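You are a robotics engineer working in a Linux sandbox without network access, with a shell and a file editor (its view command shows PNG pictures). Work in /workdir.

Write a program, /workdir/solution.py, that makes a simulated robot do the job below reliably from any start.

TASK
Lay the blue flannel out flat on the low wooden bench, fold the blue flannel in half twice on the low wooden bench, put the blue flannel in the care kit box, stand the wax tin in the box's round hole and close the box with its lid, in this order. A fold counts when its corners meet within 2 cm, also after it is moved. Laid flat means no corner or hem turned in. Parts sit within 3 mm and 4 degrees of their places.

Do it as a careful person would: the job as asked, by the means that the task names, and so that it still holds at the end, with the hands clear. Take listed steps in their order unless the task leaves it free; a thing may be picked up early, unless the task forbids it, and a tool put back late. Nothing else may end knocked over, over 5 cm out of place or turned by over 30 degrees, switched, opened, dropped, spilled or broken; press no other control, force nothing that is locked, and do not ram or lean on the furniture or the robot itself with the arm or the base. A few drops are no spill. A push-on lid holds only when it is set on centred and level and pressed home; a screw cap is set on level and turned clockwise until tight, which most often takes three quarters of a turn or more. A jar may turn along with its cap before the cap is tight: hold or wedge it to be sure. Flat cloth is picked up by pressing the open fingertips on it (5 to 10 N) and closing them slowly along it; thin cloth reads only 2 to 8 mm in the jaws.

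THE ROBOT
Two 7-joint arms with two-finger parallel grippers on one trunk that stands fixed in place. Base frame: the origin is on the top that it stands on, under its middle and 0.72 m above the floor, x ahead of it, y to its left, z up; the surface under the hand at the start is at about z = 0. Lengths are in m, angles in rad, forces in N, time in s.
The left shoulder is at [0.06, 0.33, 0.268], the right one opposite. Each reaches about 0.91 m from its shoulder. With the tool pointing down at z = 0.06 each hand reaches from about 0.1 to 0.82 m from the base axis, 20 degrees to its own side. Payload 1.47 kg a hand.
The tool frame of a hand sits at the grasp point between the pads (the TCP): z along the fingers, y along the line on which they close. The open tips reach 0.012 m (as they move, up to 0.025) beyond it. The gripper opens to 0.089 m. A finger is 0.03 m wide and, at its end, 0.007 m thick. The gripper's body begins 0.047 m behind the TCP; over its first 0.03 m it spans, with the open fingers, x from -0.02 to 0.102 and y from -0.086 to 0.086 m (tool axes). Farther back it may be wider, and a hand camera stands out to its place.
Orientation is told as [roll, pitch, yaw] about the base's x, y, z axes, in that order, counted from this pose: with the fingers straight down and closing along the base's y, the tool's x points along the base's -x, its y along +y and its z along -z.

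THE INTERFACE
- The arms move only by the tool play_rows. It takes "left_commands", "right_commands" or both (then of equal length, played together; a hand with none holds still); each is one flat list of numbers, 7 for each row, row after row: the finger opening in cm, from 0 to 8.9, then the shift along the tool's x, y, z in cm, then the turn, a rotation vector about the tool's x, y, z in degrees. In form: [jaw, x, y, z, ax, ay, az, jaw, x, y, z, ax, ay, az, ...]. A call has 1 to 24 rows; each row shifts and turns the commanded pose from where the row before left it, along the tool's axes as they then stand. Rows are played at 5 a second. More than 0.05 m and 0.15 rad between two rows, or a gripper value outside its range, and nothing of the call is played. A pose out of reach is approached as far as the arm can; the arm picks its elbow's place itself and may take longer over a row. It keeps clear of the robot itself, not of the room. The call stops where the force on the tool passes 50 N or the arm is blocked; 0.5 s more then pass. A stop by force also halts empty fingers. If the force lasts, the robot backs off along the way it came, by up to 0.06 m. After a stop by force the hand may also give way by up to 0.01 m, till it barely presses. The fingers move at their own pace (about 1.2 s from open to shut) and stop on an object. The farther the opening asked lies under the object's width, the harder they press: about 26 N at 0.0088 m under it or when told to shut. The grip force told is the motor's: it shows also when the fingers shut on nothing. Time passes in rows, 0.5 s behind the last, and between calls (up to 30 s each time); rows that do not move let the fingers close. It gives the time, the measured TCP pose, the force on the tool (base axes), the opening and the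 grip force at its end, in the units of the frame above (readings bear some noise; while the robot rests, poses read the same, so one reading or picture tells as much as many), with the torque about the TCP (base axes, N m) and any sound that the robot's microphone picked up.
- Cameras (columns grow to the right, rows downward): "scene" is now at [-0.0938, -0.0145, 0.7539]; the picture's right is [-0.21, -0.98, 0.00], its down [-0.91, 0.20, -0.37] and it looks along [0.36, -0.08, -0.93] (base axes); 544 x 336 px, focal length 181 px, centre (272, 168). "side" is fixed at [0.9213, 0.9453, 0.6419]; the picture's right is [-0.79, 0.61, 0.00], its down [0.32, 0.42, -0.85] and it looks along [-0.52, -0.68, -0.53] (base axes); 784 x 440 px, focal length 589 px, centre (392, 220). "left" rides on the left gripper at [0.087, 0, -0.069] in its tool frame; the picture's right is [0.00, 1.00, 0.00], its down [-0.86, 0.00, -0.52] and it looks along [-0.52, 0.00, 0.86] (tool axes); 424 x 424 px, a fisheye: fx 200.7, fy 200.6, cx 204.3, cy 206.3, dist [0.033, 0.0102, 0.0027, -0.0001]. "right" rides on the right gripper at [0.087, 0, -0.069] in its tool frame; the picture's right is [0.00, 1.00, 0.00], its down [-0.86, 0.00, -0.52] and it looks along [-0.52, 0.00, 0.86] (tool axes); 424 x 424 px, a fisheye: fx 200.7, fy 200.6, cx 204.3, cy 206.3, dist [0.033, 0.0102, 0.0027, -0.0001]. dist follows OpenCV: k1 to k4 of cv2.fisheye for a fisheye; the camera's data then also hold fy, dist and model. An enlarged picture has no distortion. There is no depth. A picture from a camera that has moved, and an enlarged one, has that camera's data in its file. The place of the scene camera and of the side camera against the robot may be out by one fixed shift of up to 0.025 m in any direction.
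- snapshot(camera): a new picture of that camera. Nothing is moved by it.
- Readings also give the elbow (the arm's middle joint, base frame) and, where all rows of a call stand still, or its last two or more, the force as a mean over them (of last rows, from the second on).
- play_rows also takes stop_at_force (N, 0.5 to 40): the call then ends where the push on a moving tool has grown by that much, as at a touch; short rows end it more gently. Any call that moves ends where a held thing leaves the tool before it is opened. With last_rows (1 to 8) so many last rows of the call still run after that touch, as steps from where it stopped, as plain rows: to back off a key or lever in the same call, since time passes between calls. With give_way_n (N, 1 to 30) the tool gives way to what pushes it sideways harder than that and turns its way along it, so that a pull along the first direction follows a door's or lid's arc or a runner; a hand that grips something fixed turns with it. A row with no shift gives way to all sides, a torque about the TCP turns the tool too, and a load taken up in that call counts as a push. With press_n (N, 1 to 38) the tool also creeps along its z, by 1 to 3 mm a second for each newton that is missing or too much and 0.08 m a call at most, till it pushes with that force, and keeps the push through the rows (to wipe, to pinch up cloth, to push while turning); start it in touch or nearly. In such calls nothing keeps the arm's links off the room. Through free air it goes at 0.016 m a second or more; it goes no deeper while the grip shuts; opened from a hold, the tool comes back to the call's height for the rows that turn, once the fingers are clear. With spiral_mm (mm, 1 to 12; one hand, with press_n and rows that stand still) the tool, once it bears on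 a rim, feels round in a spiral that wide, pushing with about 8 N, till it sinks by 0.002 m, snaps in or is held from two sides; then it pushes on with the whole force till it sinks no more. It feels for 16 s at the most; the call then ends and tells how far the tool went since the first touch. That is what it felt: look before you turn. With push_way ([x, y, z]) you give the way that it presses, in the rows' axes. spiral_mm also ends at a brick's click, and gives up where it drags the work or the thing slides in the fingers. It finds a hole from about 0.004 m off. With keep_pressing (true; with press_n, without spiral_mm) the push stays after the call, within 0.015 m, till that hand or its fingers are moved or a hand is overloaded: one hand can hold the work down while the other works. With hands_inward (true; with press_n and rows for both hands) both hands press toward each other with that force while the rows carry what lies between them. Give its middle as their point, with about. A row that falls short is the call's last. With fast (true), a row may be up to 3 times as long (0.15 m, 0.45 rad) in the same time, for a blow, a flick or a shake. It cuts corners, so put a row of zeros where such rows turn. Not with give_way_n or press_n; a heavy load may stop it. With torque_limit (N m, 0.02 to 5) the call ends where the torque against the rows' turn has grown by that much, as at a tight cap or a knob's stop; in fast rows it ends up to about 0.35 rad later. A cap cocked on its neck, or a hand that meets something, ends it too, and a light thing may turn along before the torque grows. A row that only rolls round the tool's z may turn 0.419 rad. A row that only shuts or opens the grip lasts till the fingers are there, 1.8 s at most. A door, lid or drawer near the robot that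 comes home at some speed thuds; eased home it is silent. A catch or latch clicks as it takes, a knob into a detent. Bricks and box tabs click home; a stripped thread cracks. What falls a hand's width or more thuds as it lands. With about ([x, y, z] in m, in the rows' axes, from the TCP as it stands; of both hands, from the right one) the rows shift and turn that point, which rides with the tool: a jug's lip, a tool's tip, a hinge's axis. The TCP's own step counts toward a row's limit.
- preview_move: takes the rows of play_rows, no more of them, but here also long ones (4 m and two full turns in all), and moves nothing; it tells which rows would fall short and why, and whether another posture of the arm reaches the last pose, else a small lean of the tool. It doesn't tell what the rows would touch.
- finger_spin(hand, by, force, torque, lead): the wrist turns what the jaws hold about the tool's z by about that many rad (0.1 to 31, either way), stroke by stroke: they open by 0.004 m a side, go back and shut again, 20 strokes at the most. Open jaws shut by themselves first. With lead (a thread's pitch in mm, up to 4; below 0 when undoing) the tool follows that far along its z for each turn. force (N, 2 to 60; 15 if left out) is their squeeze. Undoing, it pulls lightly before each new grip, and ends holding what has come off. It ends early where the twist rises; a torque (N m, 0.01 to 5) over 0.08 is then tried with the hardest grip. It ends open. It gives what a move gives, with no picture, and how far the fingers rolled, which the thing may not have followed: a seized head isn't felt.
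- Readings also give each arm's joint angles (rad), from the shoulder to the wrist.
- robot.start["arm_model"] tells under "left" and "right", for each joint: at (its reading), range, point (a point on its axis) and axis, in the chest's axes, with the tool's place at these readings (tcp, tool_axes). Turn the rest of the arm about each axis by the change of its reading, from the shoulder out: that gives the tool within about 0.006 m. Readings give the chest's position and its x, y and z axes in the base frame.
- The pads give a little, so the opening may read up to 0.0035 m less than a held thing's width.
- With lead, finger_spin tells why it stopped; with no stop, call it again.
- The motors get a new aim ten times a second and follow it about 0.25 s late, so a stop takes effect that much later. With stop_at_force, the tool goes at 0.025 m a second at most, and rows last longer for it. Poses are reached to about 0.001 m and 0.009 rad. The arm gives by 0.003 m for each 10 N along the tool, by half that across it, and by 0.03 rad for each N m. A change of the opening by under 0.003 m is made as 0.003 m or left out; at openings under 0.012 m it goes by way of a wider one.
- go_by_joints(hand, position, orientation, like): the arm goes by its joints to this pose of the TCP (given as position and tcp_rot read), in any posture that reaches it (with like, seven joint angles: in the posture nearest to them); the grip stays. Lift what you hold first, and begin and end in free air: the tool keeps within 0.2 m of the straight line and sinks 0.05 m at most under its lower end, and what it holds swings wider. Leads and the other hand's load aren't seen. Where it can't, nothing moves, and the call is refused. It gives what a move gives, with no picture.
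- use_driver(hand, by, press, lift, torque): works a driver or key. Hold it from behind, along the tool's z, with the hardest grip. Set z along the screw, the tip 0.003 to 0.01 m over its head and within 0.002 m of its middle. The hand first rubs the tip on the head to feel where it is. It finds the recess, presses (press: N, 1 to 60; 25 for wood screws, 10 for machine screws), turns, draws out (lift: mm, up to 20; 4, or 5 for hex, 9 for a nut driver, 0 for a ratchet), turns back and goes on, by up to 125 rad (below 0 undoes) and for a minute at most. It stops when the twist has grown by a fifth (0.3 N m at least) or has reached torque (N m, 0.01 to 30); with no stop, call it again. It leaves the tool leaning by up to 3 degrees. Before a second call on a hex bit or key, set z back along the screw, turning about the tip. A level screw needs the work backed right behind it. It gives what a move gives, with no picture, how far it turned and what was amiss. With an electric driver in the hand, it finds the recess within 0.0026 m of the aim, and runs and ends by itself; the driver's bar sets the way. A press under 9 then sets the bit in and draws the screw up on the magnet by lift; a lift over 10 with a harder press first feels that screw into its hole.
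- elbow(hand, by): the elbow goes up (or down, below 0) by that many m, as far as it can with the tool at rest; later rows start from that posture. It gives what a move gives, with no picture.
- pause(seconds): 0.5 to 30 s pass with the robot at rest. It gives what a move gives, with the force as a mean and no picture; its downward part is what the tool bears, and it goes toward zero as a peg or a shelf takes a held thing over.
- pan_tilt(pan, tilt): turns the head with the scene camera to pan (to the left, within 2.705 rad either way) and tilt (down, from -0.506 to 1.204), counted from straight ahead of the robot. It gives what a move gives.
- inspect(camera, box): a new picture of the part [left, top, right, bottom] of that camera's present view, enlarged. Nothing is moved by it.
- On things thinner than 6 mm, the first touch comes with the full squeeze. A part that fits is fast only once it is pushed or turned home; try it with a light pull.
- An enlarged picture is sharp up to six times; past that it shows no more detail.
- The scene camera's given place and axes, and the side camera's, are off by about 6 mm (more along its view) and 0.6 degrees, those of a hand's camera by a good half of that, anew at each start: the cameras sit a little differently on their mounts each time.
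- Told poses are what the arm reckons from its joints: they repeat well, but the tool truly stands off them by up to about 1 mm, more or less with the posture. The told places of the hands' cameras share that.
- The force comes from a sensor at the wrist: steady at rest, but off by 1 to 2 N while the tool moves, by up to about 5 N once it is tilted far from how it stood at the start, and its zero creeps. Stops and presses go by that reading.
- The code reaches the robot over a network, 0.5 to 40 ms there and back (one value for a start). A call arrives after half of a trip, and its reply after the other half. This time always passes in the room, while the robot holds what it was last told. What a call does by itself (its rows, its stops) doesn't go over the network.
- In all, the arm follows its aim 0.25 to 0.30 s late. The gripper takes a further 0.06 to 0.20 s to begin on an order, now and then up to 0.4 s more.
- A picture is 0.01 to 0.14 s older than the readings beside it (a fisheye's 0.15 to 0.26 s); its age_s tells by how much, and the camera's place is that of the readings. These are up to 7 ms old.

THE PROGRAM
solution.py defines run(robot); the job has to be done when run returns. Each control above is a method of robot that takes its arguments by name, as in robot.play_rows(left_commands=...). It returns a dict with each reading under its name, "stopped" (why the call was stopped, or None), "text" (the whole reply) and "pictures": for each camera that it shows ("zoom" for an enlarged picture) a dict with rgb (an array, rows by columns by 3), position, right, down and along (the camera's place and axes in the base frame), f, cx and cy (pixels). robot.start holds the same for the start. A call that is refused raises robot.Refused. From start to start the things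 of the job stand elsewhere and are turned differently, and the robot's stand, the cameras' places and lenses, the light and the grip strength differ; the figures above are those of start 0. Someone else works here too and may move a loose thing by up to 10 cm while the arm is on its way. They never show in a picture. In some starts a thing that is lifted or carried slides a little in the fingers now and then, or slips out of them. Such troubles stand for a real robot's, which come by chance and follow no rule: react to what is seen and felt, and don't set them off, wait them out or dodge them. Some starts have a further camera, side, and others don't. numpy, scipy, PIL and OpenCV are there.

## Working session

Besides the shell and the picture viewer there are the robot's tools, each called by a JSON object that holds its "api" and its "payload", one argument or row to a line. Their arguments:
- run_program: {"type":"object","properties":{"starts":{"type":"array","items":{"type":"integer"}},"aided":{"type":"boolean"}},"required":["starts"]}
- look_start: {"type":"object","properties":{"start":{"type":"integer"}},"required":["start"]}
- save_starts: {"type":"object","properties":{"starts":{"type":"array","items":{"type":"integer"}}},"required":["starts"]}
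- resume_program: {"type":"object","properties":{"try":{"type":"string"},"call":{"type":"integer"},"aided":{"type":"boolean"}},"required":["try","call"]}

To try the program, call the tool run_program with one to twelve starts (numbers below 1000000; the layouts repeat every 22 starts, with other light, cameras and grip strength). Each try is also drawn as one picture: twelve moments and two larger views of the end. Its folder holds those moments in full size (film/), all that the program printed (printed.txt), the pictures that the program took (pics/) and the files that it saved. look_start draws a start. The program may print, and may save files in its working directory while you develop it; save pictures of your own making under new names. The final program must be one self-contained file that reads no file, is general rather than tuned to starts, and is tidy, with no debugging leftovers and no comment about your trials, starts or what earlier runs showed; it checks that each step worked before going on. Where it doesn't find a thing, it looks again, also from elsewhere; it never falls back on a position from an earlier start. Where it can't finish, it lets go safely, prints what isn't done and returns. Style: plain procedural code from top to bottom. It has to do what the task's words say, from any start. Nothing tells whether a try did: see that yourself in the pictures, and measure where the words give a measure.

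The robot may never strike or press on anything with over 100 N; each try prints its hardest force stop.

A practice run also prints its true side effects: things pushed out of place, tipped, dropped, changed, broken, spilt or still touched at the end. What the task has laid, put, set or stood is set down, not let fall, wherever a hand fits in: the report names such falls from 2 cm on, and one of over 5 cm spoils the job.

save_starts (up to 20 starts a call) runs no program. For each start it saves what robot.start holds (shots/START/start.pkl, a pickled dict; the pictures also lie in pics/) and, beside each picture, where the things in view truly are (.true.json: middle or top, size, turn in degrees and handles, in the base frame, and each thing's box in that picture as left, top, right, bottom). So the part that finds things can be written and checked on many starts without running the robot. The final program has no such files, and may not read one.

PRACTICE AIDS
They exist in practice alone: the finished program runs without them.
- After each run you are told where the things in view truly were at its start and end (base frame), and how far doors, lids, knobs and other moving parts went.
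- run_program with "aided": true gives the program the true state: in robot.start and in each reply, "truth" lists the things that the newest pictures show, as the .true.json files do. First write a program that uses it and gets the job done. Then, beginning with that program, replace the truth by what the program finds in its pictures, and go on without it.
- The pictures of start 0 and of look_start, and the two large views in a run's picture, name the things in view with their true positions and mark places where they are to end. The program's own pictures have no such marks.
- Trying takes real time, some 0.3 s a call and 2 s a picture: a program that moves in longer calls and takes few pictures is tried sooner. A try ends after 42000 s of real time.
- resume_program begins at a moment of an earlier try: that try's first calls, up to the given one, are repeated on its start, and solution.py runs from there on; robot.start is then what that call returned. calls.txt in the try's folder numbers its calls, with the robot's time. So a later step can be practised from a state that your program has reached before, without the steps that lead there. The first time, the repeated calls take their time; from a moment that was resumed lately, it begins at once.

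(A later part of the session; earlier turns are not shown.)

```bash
    """Presses the open fingertips on the cloth and shuts them along it."""
    come_down({hand: track[0] for hand, track in tracks.items()})
    play({hand: track[:1] * 2 + track for hand, track in tracks.items()}, press_n=press)
    for _ in range(2):
        if min(ROBOT[hand + "_grasp_force"] for hand in tracks) < 15:
            call("pause", seconds=0.6)
    note_bite(tracks)


def pinch(grips):
    squeeze({hand: list(np.linspace(grip, changed(grip, jaw=0), 5)) for hand, grip in grips.items()}, 7)


def with_opening(p, jaw):
    """The pose with another opening and the fingertips as high as before: wide open, the fingers reach less far."""
    return np.r_[p[:3] + tool_axes(p)[:, 2] * np.interp(jaw, (0.04, 0.06, 0.075, OPEN), (0, 0.004, 0.008, 0.013)), p[3:6], jaw]


def gather(grips, hem_hand):
    """Pushes both layers up into a ridge between the fingertips, the crease's end first, and then takes that ridge by its top."""
    tracks = {}
    for hand, grip in grips.items():
        jaws = list(np.linspace(grip[6], 0.028, 7))
        jaws = jaws[:1] * 5 + jaws + jaws[-1:] if hand == hem_hand else jaws[:1] * 3 + jaws + jaws[-1:] * 3
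        tracks[hand] = [with_opening(grip, jaw) for jaw in jaws]
    come_down({hand: track[0] for hand, track in tracks.items()})
    play(tracks, press_n=7)
    must(move({hand: [changed(grip, z=0.016, jaw=jaw) for jaw in (0.028, 0)] for hand, grip in grips.items()}, rest=2))
    note_bite(tracks)


def scoop(hand, grip, inward):
    """One finger holds the layers down while the other pushes their edge up against it."""
    jaws = list(np.arange(grip[6], 0.0125, -0.005)) + [0.0, 0.0]
    shut = [0.0] + [grip[6] - max(jaw, 0.007) for jaw in jaws[:-1]]
    squeeze({hand: [changed(grip, xy=grip[:2] + inward * by / 2, jaw=jaw) for jaw, by in zip(jaws, shut)]}, 8)


def let_go(hands, opening=0.04):
    """Opens the fingers while they press lightly, which flattens what they held, and draws the hands up."""
    play({hand: [measured(hand)] * 3 + list(np.linspace(measured(hand), changed(measured(hand), jaw=opening), 4)[1:]) for hand in hands}, press_n=3)
    must(move({hand: [changed(measured(hand), z=0.035), leaned(hand, changed(measured(hand), z=0.1, toward=(0, 0)))] for hand in hands}, step=[0.015, 0.04]))


def free_hands():
    """Sets down whatever the hands hold, opens them and raises them."""
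    for hand in HANDS:
        if holds(hand):
            move({hand: changed(measured(hand), z=0.007)}, step=0.02, stop_at_force=5)
    for hand in HANDS:
        p = changed(measured(hand), jaw=max(JAW[hand], width(hand) + 0.02))
        if p[2] < 0.09:
            move({hand: p}, rest=2)
            move({hand: leaned(hand, changed(p, z=0.12, toward=(0, 0)))}, step=0.02, stop_at_force=20)


# ---------------------------------------------------------------- laying the flannel flat
# A corner has its point, its two hems, and a side: which of them leads to the corner that the other hand takes.

def spun(vectors, turn):
    return np.asarray(vectors) @ np.array([heading(turn), left_of(heading(turn))])


def carried(p, pivot, to, turn):
    """A pose after the flannel has been turned about the pivot and brought with it to another place."""
    return np.r_[to + spun(p[:2] - pivot, turn), p[2], p[3] + turn, spun(p[4:6], turn), p[6]]


def carried_corner(corner, to):
    """A gripped corner as it lies when the hand has gone on to another pose."""
    grip, turn = corner["grip"], to[3] - corner["grip"][3]
    return dict(corner, grip=to, point=to[:2] + spun(corner["point"] - grip[:2], turn), hems=spun(corner["hems"], turn))


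def with_grip(corner, bite=0.0):
    """The corner with a grip across its hem, one finger just off the cloth."""
    hem = corner["hems"][corner["side"]]
    inward = left_of(hem) * (1 - 2 * corner["side"])
    return dict(corner, grip=pose(corner["point"] + 0.013 * hem + (V["inset"] + bite / 2) * inward, 0.007, angle_of(hem), 0.04 + bite))


def dragged(hand, corner, anchor):
    """The hand's pose when it has dragged a gripped corner away from the anchor."""
    end = drag_end(hand, anchor, corner["grip"][:2])
    return pose(end, 0.02, corner["grip"][3] + wrap(angle_of(anchor - end) - angle_of(corner["hems"].sum(0))), 0)


def spread_plan(corners, first, held):
    """The paths of both hands till the flannel lies at the work place, or None. The first hand brings its corner to held
    before the other takes its own."""
    trailing = 1 - 2 * corners["right"]["side"]
    centre, along = work_place(trailing)
    back = trailing * left_of(along)
    line = centre - back * (SIDE / 2 - 0.012)
    taken = {**corners, first: carried_corner(corners[first], held)}
    across = unit(taken["left"]["grip"][:2] - taken["right"]["grip"][:2])
    paths = {}
    for hand, sign in zip(HANDS, (1, -1)):
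        grip, hem = taken[hand]["grip"], taken[hand]["hems"][taken[hand]["side"]]
        yaw = grip[3] + wrap(angle_of(-sign * across) - angle_of(hem)) + wrap(angle_of(along) - angle_of(across))
        taking = [corners[hand]["grip"], held, held] if hand == first else [changed(grip, z=0.7), changed(grip, z=0.7), grip]
        paths[hand] = taking + [changed(grip, xy=grip[:2] - 0.008 * sign * across, z=0.12, jaw=0),
                                pose(line + 0.36 * back + 0.115 * sign * along, 0.275, yaw, 0), pose(line + 0.135 * sign * along, 0.01, yaw, 0)]
    paths = best_turns(paths)
    return paths and {"paths": paths, "centre": centre, "along": along, "back": back, "line": line}


def take_corner(hand, grip):
    """Tells whether the fingers got a sound bite."""
    travel({hand: changed(grip, z=0.1)})
    pinch({hand: grip})
    if 0.0018 < width(hand) < 0.012:
        return True
    let_go([hand], grip[6])
    return False


def first_corner(view, bite):
    """Chooses two neighbouring corners. Returns the hand that takes the surer one, the corners, the plan, and whether the
    second has to be looked for again once the first has been pulled."""
    found, outline = corners_around("left", view["outline"])
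    lid_gaps = point_gaps(outline, footprint("lid"))
    for doubt, a, b in neighbours(found, outline)[:6]:
        for corners in sorted(({"left": a, "right": b}, {"left": b, "right": a}), key=lambda c: -pair_room(c["left"]["point"], c["right"]["point"])):
            corners = {hand: with_grip(corner, bite) for hand, corner in corners.items()}
            room = {hand: min(finger_room(corner["grip"]) - 0.002, reach_room(hand, corner["point"]) + 0.05) for hand, corner in corners.items()}
            first = min(HANDS, key=lambda hand: corners[hand]["doubt"] + 100 * (room[hand] < 0) + 2 * (hand == "right")
                        + 8 * (np.linalg.norm(corners[hand]["point"] - outline[lid_gaps.argmin()]) < 0.12 and lid_gaps.min() < 0.012))
            grip, away = corners[first]["grip"], corners[first]["grip"][:2] - corners[other(first)]["grip"][:2]
            held = changed(grip, xy=grip[:2] + unit(away) * max(0.24 - np.linalg.norm(away), 0), z=0.03, jaw=0)
            if room[first] < 0 or corners[first]["doubt"] > 6:
                continue
            if (lid_gaps.min() < 0.012 or room[other(first)] < 0 or corners[other(first)]["doubt"] > 3 or finger_room(held) < 0
                    or pair_room(corners["left"]["point"], corners["right"]["point"]) < -0.06):
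                tail = lid_gaps.argmin() if lid_gaps.min() < 0.012 else np.linalg.norm(outline - grip[:2], axis=1).argmax()
                held = dragged(first, corners[first], outline[tail])
                moved = carried_corner(corners[first], held)
                hem = unit(moved["hems"].sum(0) + moved["hems"][moved["side"]])
                corners[other(first)] = with_grip({"point": moved["point"] + 0.28 * hem, "hems": np.array([-hem, -hem]), "side": 1 - moved["side"]})
            plan = spread_plan(corners, first, held)
            log("pair", doubt, first, corners, held, bool(plan))
            if plan:
                note_pair(corners, first, held)
                return first, corners, plan, np.linalg.norm(held[:2] - grip[:2]) > 0.002
    raise Trouble("no corner can be taken")


def second_corner(first, corner, near, bite):
    """Looks with the free hand for the neighbour of the corner that the first hand holds."""
    hand = other(first)
    found, outline = corners_around(hand, rectangle(near, 0, (0.21, 0.21)))
    found = [c for c in found if 0.15 < np.linalg.norm(c["point"] - corner["point"]) < 0.32]
    for doubt, a, b in neighbours([dict(corner, doubt=0.0)] + found, outline):
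        if doubt < 8 and ("grip" in a or "grip" in b):
            corners = {first: a, hand: with_grip(b, bite)} if "grip" in a else {first: b, hand: with_grip(a, bite)}
            plan = finger_room(corners[hand]["grip"]) > 0.002 and reach_room(hand, corners[hand]["point"]) > -0.05 and spread_plan(corners, first, corner["grip"])
            log("second", doubt, corners[hand], bool(plan))
            if plan:
                note_pair(corners, first, corner["grip"])
                return corners, plan
    raise Trouble("no second corner can be taken")


def trail(hand, end):
    """Lays what hangs from one hand out in a line, from above the anchor to the end."""
    must(move({hand: [leaned(hand, changed(end, xy=hanging_anchor(hand), z=0.3)), end]}, step=0.035))
    AT["flannel"] = (hanging_anchor(hand) + end[:2]) / 2


def hanging_anchor(hand):
    return work_place(-1)[0] + np.array([0.04, -0.17] if hand == "left" else [0.0, 0.19])


def pull_taut(plan):
    """Moves the raised hands apart till the hem between them pulls; returns half their distance."""
    tops, along = {hand: path[4] for hand, path in plan["paths"].items()}, plan["along"]
    middle, pulls = (tops["left"][:2] + tops["right"][:2]) / 2, []
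    for half in (0.11, 0.119, 0.125, 0.129, 0.132, 0.135, 0.1375, 0.14, 0.1425):
        must(move({hand: leaned(hand, changed(tops[hand], xy=middle + sign * along * half)) for hand, sign in zip(HANDS, (1, -1))}))
        pulls.append((np.array(ROBOT["right_wrist_force"]) - ROBOT["left_wrist_force"])[:2] @ along / 2)
        if pulls[-1] > min(pulls[0], 0.3) + 0.6:
            break
    log("span", 2 * half, np.round(pulls, 2))
    STAT.append("span%.0f" % (2000 * half))
    return half - 0.002 * (pulls[-1] > 2)


def lay_out(plan):
    """Lifts the flannel by the two corners held and lays it down, its lower hem grazing the bench so that it trails."""
    paths, along, back = plan["paths"], plan["along"], plan["back"]
    must(move({hand: path[3] for hand, path in paths.items()}, step=0.025))
    if not all(map(holds, HANDS)):
        raise Trouble("a corner slipped out of the fingers")
    half = pull_taut(plan)
    spy("taut", np.r_[plan["line"] + 0.3 * back, 0.15], 0.32)
    must(move({hand: [leaned(hand, changed(paths[hand][5], xy=plan["line"] + back * behind + sign * along * half, z=z))
                      for behind, z in ((0.22, 0.237), (0.03, 0.022), (0, 0.007))] for hand, sign in zip(HANDS, (1, -1))}, step=0.03))
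    let_go(HANDS)
    AT["flannel"] = plan["centre"]


def spread(view, bite):
    """Takes the flannel by two neighbouring corners and lays it out. Where one slips, the other is kept."""
    first, corners, plan, look_again = first_corner(view, bite)
    path = plan["paths"][first]
    corner, near = dict(corners[first], grip=path[0]), corners[other(first)]["point"]
    if not take_corner(first, path[0]):
        return False
    must(move({first: [changed(path[0], z=0.03, jaw=0), path[1]]}, step=0.025))
    for _ in range(4):
        if look_again:
            corners, plan = second_corner(first, carried_corner(corner, measured(first)), near, bite)
        hand, look_again = other(first), True
        corners = {first: corner, hand: dict(corners[hand], grip=plan["paths"][hand][2])}
        near = corners[hand]["point"]
        if not take_corner(hand, corners[hand]["grip"]):
            bite = min(bite + 0.01, 0.02)
            continue
        try:
            lay_out(plan)
            return True
        except Trouble:
            STAT.append("slip")
            if holds("left") == holds("right"):
                raise
        first = "left" if holds("left") else "right"
        corner = corners[first]
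        move({other(first): leaned(other(first), changed(measured(other(first)), z=max(measured(other(first))[2], 0.12), jaw=0.04))})
        travel({})
        end = dragged(first, carried_corner(corner, measured(first)), hanging_anchor(first))
        end[3] = within_turn(first, end[:2], end[3])
        trail(first, end)
        near = end[:2] + 0.26 * unit(hanging_anchor(first) - end[:2])
    raise Trouble("the flannel would not spread")


def shake_out(view):
    """Lifts the flannel by its top layer near a corner, so that its folds fall open, and lays it down in a line."""
    spots = view["points"][cv2.distanceTransform(view["mask"], cv2.DIST_L2, 3) > 18][::7, :2]
    gaps = np.array([point_gaps(spots, thing) for thing in things()])
    gaps[0] = np.abs(gaps[0] + WALL / 2)
    room = np.minimum(gaps.min(0) - 0.035, 0.75 - np.linalg.norm(spots - SHOULDER["left"], axis=1))
    spot = spots[(np.linalg.norm(spots - view["centre"], axis=1) + 10 * np.minimum(room, 0)).argmax()]
    grip = best_turn("left", leaned("left", pose(spot, 0.01, angle_of(spot - view["centre"]), 0.036)))
    travel({"left": changed(grip, z=0.1)})
    pinch({"left": grip})
    if not holds("left"):
        raise Trouble("the fingers caught nothing")
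    must(move({"left": leaned("left", changed(grip, z=0.2, jaw=0))}, step=0.03))
    anchor = hanging_anchor("left")
    end = drag_end("left", anchor, anchor)
    yaw = within_turn("left", end, grip[3])
    must(move({"left": leaned("left", pose((anchor + end) / 2, 0.41, yaw, 0))}, rest=4))
    trail("left", pose(end, 0.008, yaw, 0))
    let_go(["left"])


def stretch_hem(view):
    """Strokes the corners of the shortest hem outward under the shut fingertips."""
    corners = corners_of(view)
    lengths = side_lengths(corners)
    pairs = [max(((k, (k + 1) % 4), ((k + 1) % 4, k)), key=lambda p: pair_room(corners[p[0]], corners[p[1]])) for k in range(4)]
    for k in np.argsort(lengths):
        paths = {}
        for hand, (end, far) in zip(HANDS, (pairs[k], pairs[k][::-1])):
            diagonal = unit(corners[end] - corners.mean(0))
            out = unit(diagonal + V["hemward"] * unit(corners[end] - corners[far]))
            start = corners[end] - 0.016 * diagonal
            strokes = [pose(start + s * out, 0.007, angle_of(out) + np.pi / 2, 0) for s in np.arange(0, 0.028 + 0.6 * (SIDE - lengths[k]), 0.002)]
            free = np.cumprod([finger_room(p) > 0.002 and reach_room(hand, p[:2]) > -0.06 for p in strokes]).sum()
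            paths[hand] = [strokes[0], strokes[free - 1]] if free else None
        paths = all(paths.values()) and best_turns(paths)
        if paths:
            STAT.append("hem%.0f" % (1000 * lengths[k]))
            travel({hand: changed(path[0], z=0.08) for hand, path in paths.items()})
            come_down({hand: path[0] for hand, path in paths.items()})
            play({hand: [path[0]] * 3 + list(np.linspace(path[0], path[1], 7)) for hand, path in paths.items()}, press_n=V["stroke n"])
            must(move({hand: changed(measured(hand), z=0.1) for hand in HANDS}))
            return


# ---------------------------------------------------------------- folding the flannel

def tipped(p, way, angle):
    """The pose with the wrist tipped along way about the fingertips."""
    return pose_of(p[:3], Rot.from_rotvec(np.r_[left_of(way) * angle, 0]).as_matrix() @ tool_axes(p), p[3], p[6])


def leave_crease(hands, way, ahead, rise):
    """Opens the fingers backward and draws the hands away forward, so that the crease lies down."""
    paths = {}
    for hand in hands:
        p = changed(measured(hand), jaw=0.016)
        closing = tool_axes(p)[:, 1]
        p[:3] -= 0.004 * closing * np.sign(closing[:2] @ way)
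        away = changed(p, xy=p[:2] + ahead * way, z=p[2] + rise)
        paths[hand] = [p, away, changed(away, z=0.1)]
    must(move({hand: path[0] for hand, path in paths.items()}, rest=2))
    must(move({hand: path[1:] for hand, path in paths.items()}, step=[0.008, 0.03]))


def fold(grips, take, middle, way, landing):
    """Takes the flannel on the line of the fold, lifts it till both halves hang, and lays them down together around middle.
    landing: the poses on the way down, each as how far behind the crease's place, how high and how far tipped."""
    pivot, across = (grips["left"][:2] + grips["right"][:2]) / 2, grips["left"][:2] - grips["right"][:2]
    turn = wrap(angle_of(left_of(way)) - angle_of(across), np.pi)
    crease, paths = middle + way * (SIDE / 4 - 0.008), {}
    for hand, grip in grips.items():
        down = [tipped(changed(carried(grip, pivot, crease - behind * way, turn), z=z, jaw=0), way, tip) for behind, z, tip in landing]
        top = changed(grip, z=down[0][2], jaw=0)
        paths[hand] = [grip, top, carried(top, pivot, (pivot + crease - landing[0][0] * way) / 2, turn / 2)] + down
    paths = best_turns(paths)
    if paths is None:
        raise Trouble("the hands have no room to fold")
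    log("fold paths", paths, way_gap(paths["left"], paths["right"]))
    travel({hand: changed(path[0], z=0.1) for hand, path in paths.items()})
    take({hand: path[0] for hand, path in paths.items()})
    spy("fold pinched", np.r_[pivot, 0.02], 0.17)
    if min(map(width, HANDS)) < 0.0015:
        let_go(HANDS, grips["left"][6])
        raise Trouble("the fingers caught too little")
    AT["flannel"] = middle
    must(move({hand: path[1:4] for hand, path in paths.items()}, step=0.025, rest=2))
    note_bite(paths)
    spy("fold top", np.mean([path[3][:3] for path in paths.values()], 0) - [0, 0, 0.08], 0.2)
    must(move({hand: path[4:] for hand, path in paths.items()}, step=0.02))
    spy("fold landed", np.r_[middle, 0.01], 0.18)
    leave_crease(HANDS, way, 0.025, 0.006)


def fold_first(view):
    """Returns the way from the open hems to the crease."""
    corners = corners_of(view)
    mids = (corners + np.roll(corners, -1, 0)) / 2
    k = max(range(4), key=lambda k: pair_room(mids[k], mids[k - 2]))
    along = unit(mids[k] - mids[k - 2])
    middle, way = strip_place(along)
    grips = {hand: pose(mid - sign * 0.012 * along, 0.007, angle_of(along), 0.045) for hand, mid, sign in zip(HANDS, (mids[k], mids[k - 2]), (1, -1))}
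    fold(grips, pinch, middle, way, V["land1"])
    return way


def edge_toward(view, out):
    """The middle of the side of the folded flannel that faces about this way, on its very edge, and the side's normal."""
    corners = corners_of(view)
    sides = np.roll(corners, -1, 0) - corners
    k = cross(out, sides / side_lengths(corners)[:, None]).argmax()
    mid, out = corners[k] + sides[k] / 2, -left_of(unit(sides[k]))
    d = view["outline"] - mid
    near = (np.abs(cross(out, d)) < 0.02) & (np.abs(d @ out) < 0.04)
    return mid + out * np.median(d[near] @ out), out


def fold_second(view, first_way):
    """Folds the doubled flannel. The hands lean outward, so that the pads' outer corners bear on the crease and on the hems."""
    crease, hem = (edge_toward(view, sign * first_way)[0] for sign in (1, -1))
    hem_hand = "left" if hem[1] > crease[1] else "right"
    ends = {hem_hand: hem, other(hem_hand): crease}
    across = unit(ends["left"] - ends["right"])
    way = -left_of(across)
    grips = {hand: pose(ends[hand] - 0.017 * sign * across, 0.012, angle_of(-sign * across), 0.08, 0.25 * sign * across) for hand, sign in zip(HANDS, (1, -1))}
    fold(grips, lambda grips: gather(grips, hem_hand), (crease + hem) / 2 - 0.01 * way, way, V["land2"])
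    return way


def into_box(view, first_way, second_way):
    """Takes the folded flannel by its last crease and draws it low over the box's near wall onto the felt."""
    crease, out = edge_toward(view, second_way)
    aside = -np.sign(left_of(out) @ first_way) * 0.015
    point, forward = crease + aside * left_of(out), heading(AT["box"][2])
    felt = AT["box"][:2] - 0.035 * left_of(forward)
    forward *= np.sign(forward @ (felt - point))
    grip = pose(point - (V["inside"] - 0.01) / 2 * out, 0.01, angle_of(out) + np.pi / 2, V["inside"] + 0.01, 0.07 * out)
    held = changed(grip, xy=point - 0.02 * out, z=0.04, jaw=0, toward=(0, 0))
    yaw = grip[3] + wrap(angle_of(forward) - angle_of(out))
    over = [leaned("left", pose(felt + aside * left_of(forward) + ahead * forward, z, yaw, 0))
            for ahead, z in ((-0.17, 0.035), (-0.135, 0.07), (-0.07, 0.07), (0.01, 0.05), (0.055, 0.016))]
    path = best_turn("left", [grip, held] + over)
    travel({"left": changed(path[0], z=0.1)})
    scoop("left", path[0], -out)
    must(move({"left": path[1]}, step=0.015, rest=2))
    note_bite(["left"])
    spy("scoop lifted", np.r_[point - 0.04 * out, 0.02], 0.12)
    if not holds("left"):
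        raise Trouble("the fingers caught nothing")
    AT["flannel"] = felt
    must(move({"left": path[2:]}, step=0.02))
    note_bite(["left"])
    spy("box landed", np.r_[felt, 0.03], 0.16)
    leave_crease(["left"], forward, 0.02, 0.025)


def lies_in_box(view):
    felt = placed(AT["box"], [0, -0.035, 0])
    return inside(rectangle(felt, AT["box"][2], (0.2, 0.2)), view["outline"]) > -0.003


def pack_flannel():
    """Looks at the flannel and does the next thing that it needs, till it lies in the box, folded twice."""
    folds, ways, hems, loose, bite, expected = -1, [None, None], 0.0, True, 0.0, -1
    while ROBOT["clock"] < V["limit"]:
        try:
            view = see_flannel((0.39, 0.39, 0.33, 0.26)[expected + 1])
            shown = folds_shown(view)
            folds = expected = shown if shown is not None and shown <= folds + 1 else -1
            cloth_stat(shown, view)
            if folds == 0:
                hems, loose, expected = 0.0, False, 1
                ways[0] = fold_first(view)
            elif folds == 1:
                expected = 2
                ways[1] = fold_second(view, ways[0])
            elif folds == 2:
                locate("box")
                if lies_in_box(view):
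                    return
                into_box(view, *ways)
            elif view["area"] > 0.8 * SIDE**2 and squarely(view) and side_lengths(corners_of(view)).sum() > hems + 0.004:
                hems = side_lengths(corners_of(view)).sum()
                stretch_hem(view)
            elif (not loose and view["area"] < 0.62 * SIDE**2) or point_gaps(view["outline"], footprint("box")).min() < -0.02:
                hems, loose = 0.0, True
                STAT.append("shake")
                shake_out(view)
            else:
                hems, loose = 0.0, False
                loose = not spread(view, bite)
                bite = min(bite + 0.01, 0.02) if loose else 0.0
        except Trouble as trouble:
            note_trouble(trouble)
            free_hands()
            find_things(sweep(0))
    raise Trouble("the flannel would not lie as it should")
E
cat > src/rigidact.py <<'E'

# ---------------------------------------------------------------- handling the tin and the lid

def grasp(grip, least, most):
    """Comes down on a thing, shuts the left hand on it and checks its width."""
    must(move({"left": changed(grip, z=grip[2] + 0.03)}))
    must(move({"left": grip}, step=0.01, stop_at_force=8))
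    must(move({"left": changed(grip, jaw=0)}, rest=2))
    note_bite(["left"])
    if not least < width("left") < most:
        raise Trouble("the fingers missed")


def seat(goal):
    """Lowers what the left hand holds to the goal, feeling for the way in if it meets an edge. Returns how far it stays above."""
    must(move({"left": changed(goal, z=goal[2] + 0.014)}, step=0.02, rest=1))
    move({"left": changed(goal, z=goal[2] - 0.004)}, step=0.002, stop_at_force=4)
    STAT.append("touch%.1f" % (1000 * (measured("left")[2] - goal[2])))
    if measured("left")[2] > goal[2] + 0.002:
        play({"left": [measured("left")] * 3}, press_n=8, spiral_mm=5)
        STAT.append("spiral%.1f" % (1000 * (measured("left")[2] - goal[2])))
    return measured("left")[2] - goal[2]


def release():
    p = changed(measured("left"), jaw=width("left") + 0.022)
    must(move({"left": p}, rest=2))
    must(move({"left": leaned("left", changed(p, z=max(p[2] + 0.05, 0.1), toward=(0, 0)))}, step=0.02))


def height_at(xy, about, yaw, press):
    """Presses on a top with the shut fingertips and tells how high it is."""
    p = leaned("left", pose(xy, about, yaw, 0))
    travel({"left": changed(p, z=about + 0.06)})
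    must(move({"left": changed(p, z=about + 0.016)}, step=0.01, jaw_step=0.02, rest=1))
    move({"left": changed(p, z=about - 0.008)}, step=0.002, stop_at_force=3)
    top = measured("left")[2]
    if press:
        play({"left": [measured("left")] * 8}, press_n=press)
        top = min(top, measured("left")[2] + 0.0003 * press)
    STAT.append("top%.1f" % (1000 * top))
    must(move({"left": changed(p, z=about + 0.06, jaw=0.02)}, step=0.02))
    return top


def see_round(fit, pic, place):
    """Measures the tin's top or the hole in an enlarged picture."""
    TAG[0] = "round"
    return fit([enlarged(pic, placed(place, circle_edges(0.045)[0]))], place)


def hole_place():
    centre = placed(AT["box"], HOLE)
    return np.r_[centre[:2], 0, centre[2], 0, 0]


def place_tin():
    """Tells whether the tin stands in the hole; if not, carries it there, low over the bench."""
    end_yaw = best_turn("left", pose(AT["box"], 0.1, AT["box"][2] + np.pi / 2, 0), 2 * np.pi)[3]
    locate("box", end_yaw)
    hole, outward = hole_place(), left_of(heading(AT["box"][2]))
    end_yaw += wrap(angle_of(outward) - end_yaw)
    boxed = point_gaps(AT["tin"][:2], footprint("box")) < 0.03
    yaw = end_yaw if boxed else within_turn("left", AT["tin"][:2], end_yaw + wrap(angle_of(-AT["tin"][:2]) - end_yaw))
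    pic = locate("tin", yaw)
    boxed, top = point_gaps(AT["tin"][:2], footprint("box")) < 0, TIN_TOP
    tin, share = see_round(fit_tin, pic, AT["tin"] + [0, 0, 0, FLOOR * boxed, 0, 0])
    check("tin", tin, share)
    tin = tin if share > 0.5 else AT["tin"]
    if boxed:
        top = height_at(tin, TIN_TOP + FLOOR, end_yaw, 0)
        STAT.append("tin off%.1f" % (1000 * np.linalg.norm(tin[:2] - hole[:2])))
        if top < TIN_TOP + FLOOR + 0.0018 and np.linalg.norm(tin[:2] - hole[:2]) < 0.005:
            return True
    grip = pose(tin, top - 0.018, yaw, 0.078)
    must(move({"left": changed(grip, z=0.08)}))
    grasp(grip, 0.046, 0.056)
    ready = pose(hole[:2] + 0.087 * outward, 0.03, end_yaw, 0)
    if boxed:
        path = [changed(grip, z=0.075, jaw=0), changed(ready, z=0.075)]
    else:
        along = heading(AT["box"][2]) * np.clip((tin[:2] - ready[:2]) @ heading(AT["box"][2]), -0.19, 0.19)
        path = [changed(grip, z=0.035, jaw=0), changed(ready, xy=ready[:2] + along)]
    AT["tin"][:2] = (tin[:2] + ready[:2]) / 2
    must(move({"left": path + [ready]}, step=0.03, rest=1))
    AT["tin"][:2] = ready[:2]
    TAG[0] = "tin held"
    hole, share = see_round(fit_hole, picture("left"), hole)
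    log("hole", hole, share, hole_place())
    if share < 0.6:
        raise Trouble("the hole is not where it was")
    goal = leaned("left", pose(hole, TIN_TOP + FLOOR - 0.018, end_yaw, 0))
    must(move({"left": [changed(ready, z=0.072), changed(goal, z=0.072)]}, step=0.025))
    AT["tin"][:2] = hole[:2]
    seat(goal)
    release()
    return False


def lid_turns():
    """The hand's yaws at the lid and at the box, with the lid's short side along the hand's x."""
    options = []
    for k, m in product(range(-4, 3), range(-4, 3)):
        path = [pose(AT["lid"], 0.1, AT["lid"][2] + k * np.pi, 0), pose(AT["box"], 0.1, AT["box"][2] + m * np.pi, 0)]
        options.append((10 * min(wrist_room("left", path), 0.9) - abs(path[1][3] - path[0][3]), path[0][3], path[1][3]))
    return max(options)[1:]


def see_lid():
    """Measures the lid from two places, with its height and its tilt. Returns the hand's yaw at the lid."""
    pic = locate("lid", lid_turns()[0])
    TAG[0] = "lid close"
    yaw = lid_turns()[0]
    near = look_from("left", leaned("left", pose(AT["lid"], AT["lid"][3] + 0.11, yaw, OPEN)))
    lid, share = fit_lid([pic, near], AT["lid"], np.eye(6))
    check("lid", lid, share)
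    if share < 0.5:
        raise Trouble("the lid is not where it was")
    AT["lid"] = lid
    return lid_turns()[0]


def place_lid():
    """Tells whether the lid sits on the box; if not, sets it on, or else down in front of the box for a new start."""
    if point_gaps(AT["lid"][:2], footprint("box")) > 0.05:
        locate("box", lid_turns()[1])
    yaw, lid = see_lid(), AT["lid"].copy()
    end_yaw, on_bench = lid_turns()[1], lid[3] < LID_TOP + 0.005
    STAT.append("lid z%.1f t%.1f" % (1000 * lid[3], np.degrees(np.hypot(*lid[4:]))))
    if abs(lid[3] - LID_SEATED) < 0.008 and np.hypot(*lid[4:]) < 0.05:
        spot = lid[:2] + 0.04 * unit(SHOULDER["left"] - lid[:2])
        if height_at(spot, LID_SEATED, angle_of(lid[:2] - spot) - np.pi / 2, 12) < LID_SEATED + 0.0018:
            return True
    grip = leaned("left", pose(placed(lid, [0, 0, 0.005]), max(lid[3], LID_TOP) + 0.005 if not on_bench else LID_TOP + 0.005, yaw, 0.06))
    must(move({"left": changed(grip, z=grip[2] + 0.06)}))
    grasp(grip, 0.012, 0.028)
    toward = heading(AT["box"][2]) * np.sign(heading(AT["box"][2]) @ AT["box"][:2])
    ready = pose(AT["box"][:2] - 0.27 * toward, 0.035, end_yaw, 0)
    goal = leaned("left", pose(AT["box"], LID_SEATED + 0.005, end_yaw, 0))
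    if on_bench:
        AT["lid"][:2] = (lid[:2] + ready[:2]) / 2
        must(move({"left": [changed(grip, z=0.035, jaw=0), ready]}, step=0.025, turn=0.08, rest=1))
        AT["lid"][:3] = [*ready[:2], end_yaw]
        TAG[0] = "lid held"
        pic, hand = picture("left"), measured("left")
        held, share = fit_lid([pic], np.r_[hand[:2], hand[3], hand[2] - 0.005, 0, 0], np.vstack([np.r_[heading(hand[3]), 0, 0, 0, 0], np.eye(6)[2:5]]))
        check("lid", held, share)
        off = held[:2] - hand[:2]
        STAT.append("held x%.1f z%.1f a%.1f s%.2f" % (off @ heading(hand[3]) * 1000, (held[3] - hand[2] + 0.005) * 1000, np.degrees(held[2] - hand[3]), share))
        if share < 0.75 or held[3] < hand[2] - 0.009 or np.linalg.norm(off) > 0.005:
            raise Trouble("the lid has slid in the fingers")
        goal = changed(goal, xy=goal[:2] - off, yaw=end_yaw - held[2] + hand[3])
        must(move({"left": [changed(ready, z=0.09), changed(goal, z=0.09)]}, step=0.03))
        if seat(goal) < 0.0035:
            AT["lid"] = np.r_[AT["box"][:3], LID_SEATED, 0, 0]
            release()
            return False
    must(move({"left": [changed(measured("left"), z=0.095), changed(ready, z=0.095), ready]}, step=0.025))
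    AT["lid"] = np.r_[ready[:2], end_yaw, LID_TOP, 0, 0]
    free_hands()
    return False


def persist(step, what):
    """Repeats a step till it finds its work done."""
    for _ in range(V["tries"]):
        try:
            if step():
                return
        except Trouble as trouble:
            note_trouble(trouble)
            free_hands()
    raise Trouble(what)
E
cat > src/e7.py <<'E'

ORDER = XORDER

def run(robot):
    ROBOT.update(robot.start, robot=robot)
    k = int(np.argmin(np.linalg.norm(np.array(ORDER) - robot.start["left_position"], axis=1)))
    early = k % 2
    V.update({"inset": (0.012, 0.016)[k // 2 % 2], "hemward": (0, 1)[k // 4 % 2], "stroke n": (4, 2.5)[k // 3 % 2], "side": (1, -1)[k // 6 % 2], "inside": (0.03, 0.034)[k // 2 % 2], "limit": 400, "tries": 5})
    t1, t2 = (0.0, 0.35, 0.35)[k % 3], 0.55
    V["land1"] = ((0.242, 0.155, t1 * (k % 3 == 2)), (0.117, 0.111, t1 * (1 if k % 3 == 2 else 0.3)), (0.025, 0.02, t1), (0, 0.009, t1))
    V["land2"] = ((0.235, 0.151, t2 * early), (0.11, 0.107, t2 * (1 if early else 0.3)), (0.025, 0.023, t2), (0, 0.012, t2))
    V.update(XVAR)
    log(k, V); print("k", k)
    for part in (survey, pack_flannel, lambda: persist(place_tin, "tin"), lambda: persist(place_lid, "lid")):
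        try:
            part()
        except Trouble as e:
            note_trouble(e); free_hands()
        except Exception:
            log(traceback.format_exc()); STAT.append(traceback.format_exc()[-150:])
            free_hands()
        STAT.append("@%.0f\n" % ROBOT["clock"])
    travel({})
    log("STAT", *STAT)
    print("real", round(time.time() - T0))
E
python3 - <<'E'
from ed import *
cut('devlog',"def cloth_stat","def note_call",'''def cloth_stat(shown, view):
    t = truth("blue flannel")
    text = "\\n %.0fs s%s a%.2f" % (ROBOT["clock"], shown, view["area"] / SIDE**2)
    if t:
        oc = np.array(t["own_corners"])
        d = np.sort(np.linalg.norm(oc[:, None] - oc[None], axis=-1)[np.triu_indices(4, 1)])
        log("seen", shown, "true", t["own_corners"], t["lies_open"], t["top_z"])
        d = (d * 1000).round().astype(int)
        text += " %s o%.2f z%.0f" % (d[-1:] if d[-1] < 120 else d[:2] if d[1] < 120 else d[:4], t["lies_open"], t["top_z"] * 1000)
    STAT.append(text + ":")

def note_bite(hands):
    for hand in hands:
        show("bite", hand)
    STAT.append("/".join("%s%.1f" % (hand[0], width(hand) * 1000) for hand in hands))

def corner_name(point):
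    t = truth("blue flannel")
    if not t:
        return "?"
    d = np.linalg.norm(np.array(t["own_corners"])[:, :2] - point, axis=1)
    return str(d.argmin()) if d.min() < 0.012 else "x"

def note_corners(corners):
    log("corners", [(corner_name(c["point"]), c["point"], round(c["doubt"], 1)) for c in corners])

def note_pair(corners, first, held):
    STAT.append("pair(%s)" % " ".join(h[0] + corner_name(corners[h]["point"]) + "*" * (h == first) for h in HANDS) + "drag%.0f" % (1000 * np.linalg.norm(held[:2] - corners[first]["grip"][:2])))

def note_trouble(trouble):
    log(traceback.format_exc())
    STAT.append("!! " + str(trouble).replace("the commanded pose", "|").split("|")[0][:90])

''')
s=open('/workdir/mock.py').read()
a=s.index("    def sp(r,"); b=s.index("if __name__")
s=s[:a]+'''    def sp(r,plan): m.cloth=rect(plan['centre'],ang(plan['along']),.296,.28)
    def st(r,view): m.cloth=rect(m.cloth.mean(0),ang(m.cloth[0]-m.cloth[1]),.296,.296)
    def fo(r,grips,take,middle,way,*a): m.cloth=rect(middle,ang(way),.148,.296 if take is g['pinch'] else .15)
    def bo(r,*a): m.cloth=rect(m.box[:2]+.035*H(-np.pi/4),m.box[2],.15,.15)
    after('lay_out',sp); after('fold',fo); after('into_box',bo); after('stretch_hem',st)
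    o=g['second_corner']
    def sc(first,corner,near,bite):
        p=corner['point']; d=(near-p)/np.linalg.norm(near-p); n=np.array([-d[1],d[0]])*(1-2*corner['side'])*.12
        m.cloth=np.array([p,p+.26*d,p+.26*d+n,p+n]); m.tell(); return o(first,corner,near,bite)
    g['second_corner']=sc
'''+s[b:]
s=s.replace("g['run'](m);print(i,'clock',round(m.r['clock']))","g['run'](m);print(i,*g['STAT'])")
s=s.replace("s.r[h+'_position']=list(p);s.r[h+'_tcp_rot']","""if k.get('stop_at_force') in (3,4) and h=='left':
                dz=(0.053 if s.held is s.lid else 0.018 if s.held is s.tin else 0.048 if s.lid[3]>0.02 else 0.036)+0.025-p[2]; p=p+[0,0,dz]
                if s.held is not None: s.held[3]+=dz
            s.r[h+'_position']=list(p);s.r[h+'_tcp_rot']""")
open('/workdir/mock.py','w').write(s)
E
python3 build.py e7 0 1 2 3 4 5 6 7 8 9 10 11; time python3 mock.py 0
```

```text
k 0
real 25
0 @17
 
 19s sNone a0.29 [130 130 192 192] o0.99 z10: pair(l2* r3)drag74 l2.5 pair(l0* r1)drag0 r2.5 span285 
 70s sNone a0.96 [280 280 296 296] o0.99 z10: hem280 
 81s s0 a1.02 [296 296 296 296] o0.99 z10: !! the hands have no room to fold 
 96s s0 a1.01 [296 296 296 296] o0.99 z10: l2.5/r2.5 l2.5/r2.5 
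 119s s1 a0.51 [148 148 296 296] o0.99 z10: l2.5/r2.5 l2.5/r2.5 
 143s s2 a0.26 [148 148 150 150] o0.99 z10: l2.5 l2.5 l2.5 
 166s s2 a0.24 [150 150 150 150] o0.99 z10: @168
 l51.0 touch-0.0 top18.0 tin off1.2 @199
 lid z10.2 t0.3 l20.0 held x0.2 z0.2 a0.0 s1.00 touch0.0 lid z48.3 t0.0 top48.0 @235

real	0m25.375s
user	0m25.181s
sys	0m0.722s
```

```bash
cd /workdir && ls && wc -l src/*.py && cat build.py ed.py && grep -n "strip\|work place" /tmp/mock0/log.txt | head -20
```

```text
build.py
cs.py
dev.py
ed.py
flatf.py
foldf.py
geo.py
heapv.py
lab.sh
lidh.py
m.py
mock.py
ov.py
pairf.py
pics
raw.py
runs
shots
solution.py
src
src_027
start0
t_fold.py
tinf.py
tipf.py
tipg.py
tools_ov.py
v
    90 src/base.py
   443 src/clothact.py
   190 src/clothvis.py
    87 src/devlog.py
    45 src/e1.py
    30 src/e2.py
   108 src/e3.py
    20 src/e4.py
   155 src/e5.py
    92 src/e6.py
    25 src/e7.py
   130 src/find.py
    23 src/head.py
    28 src/l1.py
    44 src/l2.py
    34 src/l3.py
   292 src/motion.py
   116 src/plan.py
   203 src/rigid.py
   173 src/rigidact.py
   125 src/vis.py
  2453 total
import sys,pickle,ast
main=sys.argv[1]; starts=[int(a) for a in sys.argv[2:]]
import os
parts=['head','devlog','vis','clothvis','motion','rigid','plan','find','clothact','rigidact',main]
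s='\n'.join(open(f'/workdir/src/{p}.py').read() for p in parts)
s=s.replace('XORDER',str([pickle.load(open(f'/workdir/shots/{i}/start.pkl','rb'))['left_position'] for i in starts]))
s=s.replace('XVAR',os.environ.get('VAR','{}'))
ast.parse(s); open('/workdir/solution.py','w').write(s)
def sub(path, old, new, count=1):
    path='/workdir/src/'+path+'.py'; s=open(path).read()
    assert old in s, (path, old[:60])
    open(path,'w').write(s.replace(old,new,count))
def cut(path, start, end, new):
    path='/workdir/src/'+path+'.py'; s=open(path).read(); a=s.index(start); b=s.index(end,a) if end else len(s)
    open(path,'w').write(s[:a]+new+s[b:])
15:[  27.9     8] work place [0.36 0.08] [0.7071 0.7071] room 0.04947945461719109 arms 0.029933126937824267
22:[  44.0    11] work place [0.36 0.08] [0.7071 0.7071] room 0.04947945461719109 arms 0.029933126937824267
31:[  81.4    12] strip 1 [0.38 0.03] 105.0 [0.0223 0.0309 0.0154]
32:[  81.4    12] strip -1 [0.38 0.04] 38.0 [0.0309 0.0307 0.0061]
58:[  96.0    16] strip 1 [0.38 0.03] 105.0 [0.0223 0.0309 0.0152]
59:[  96.0    16] strip -1 [0.38 0.04] 37.0 [0.0309 0.0309 0.0061]
```

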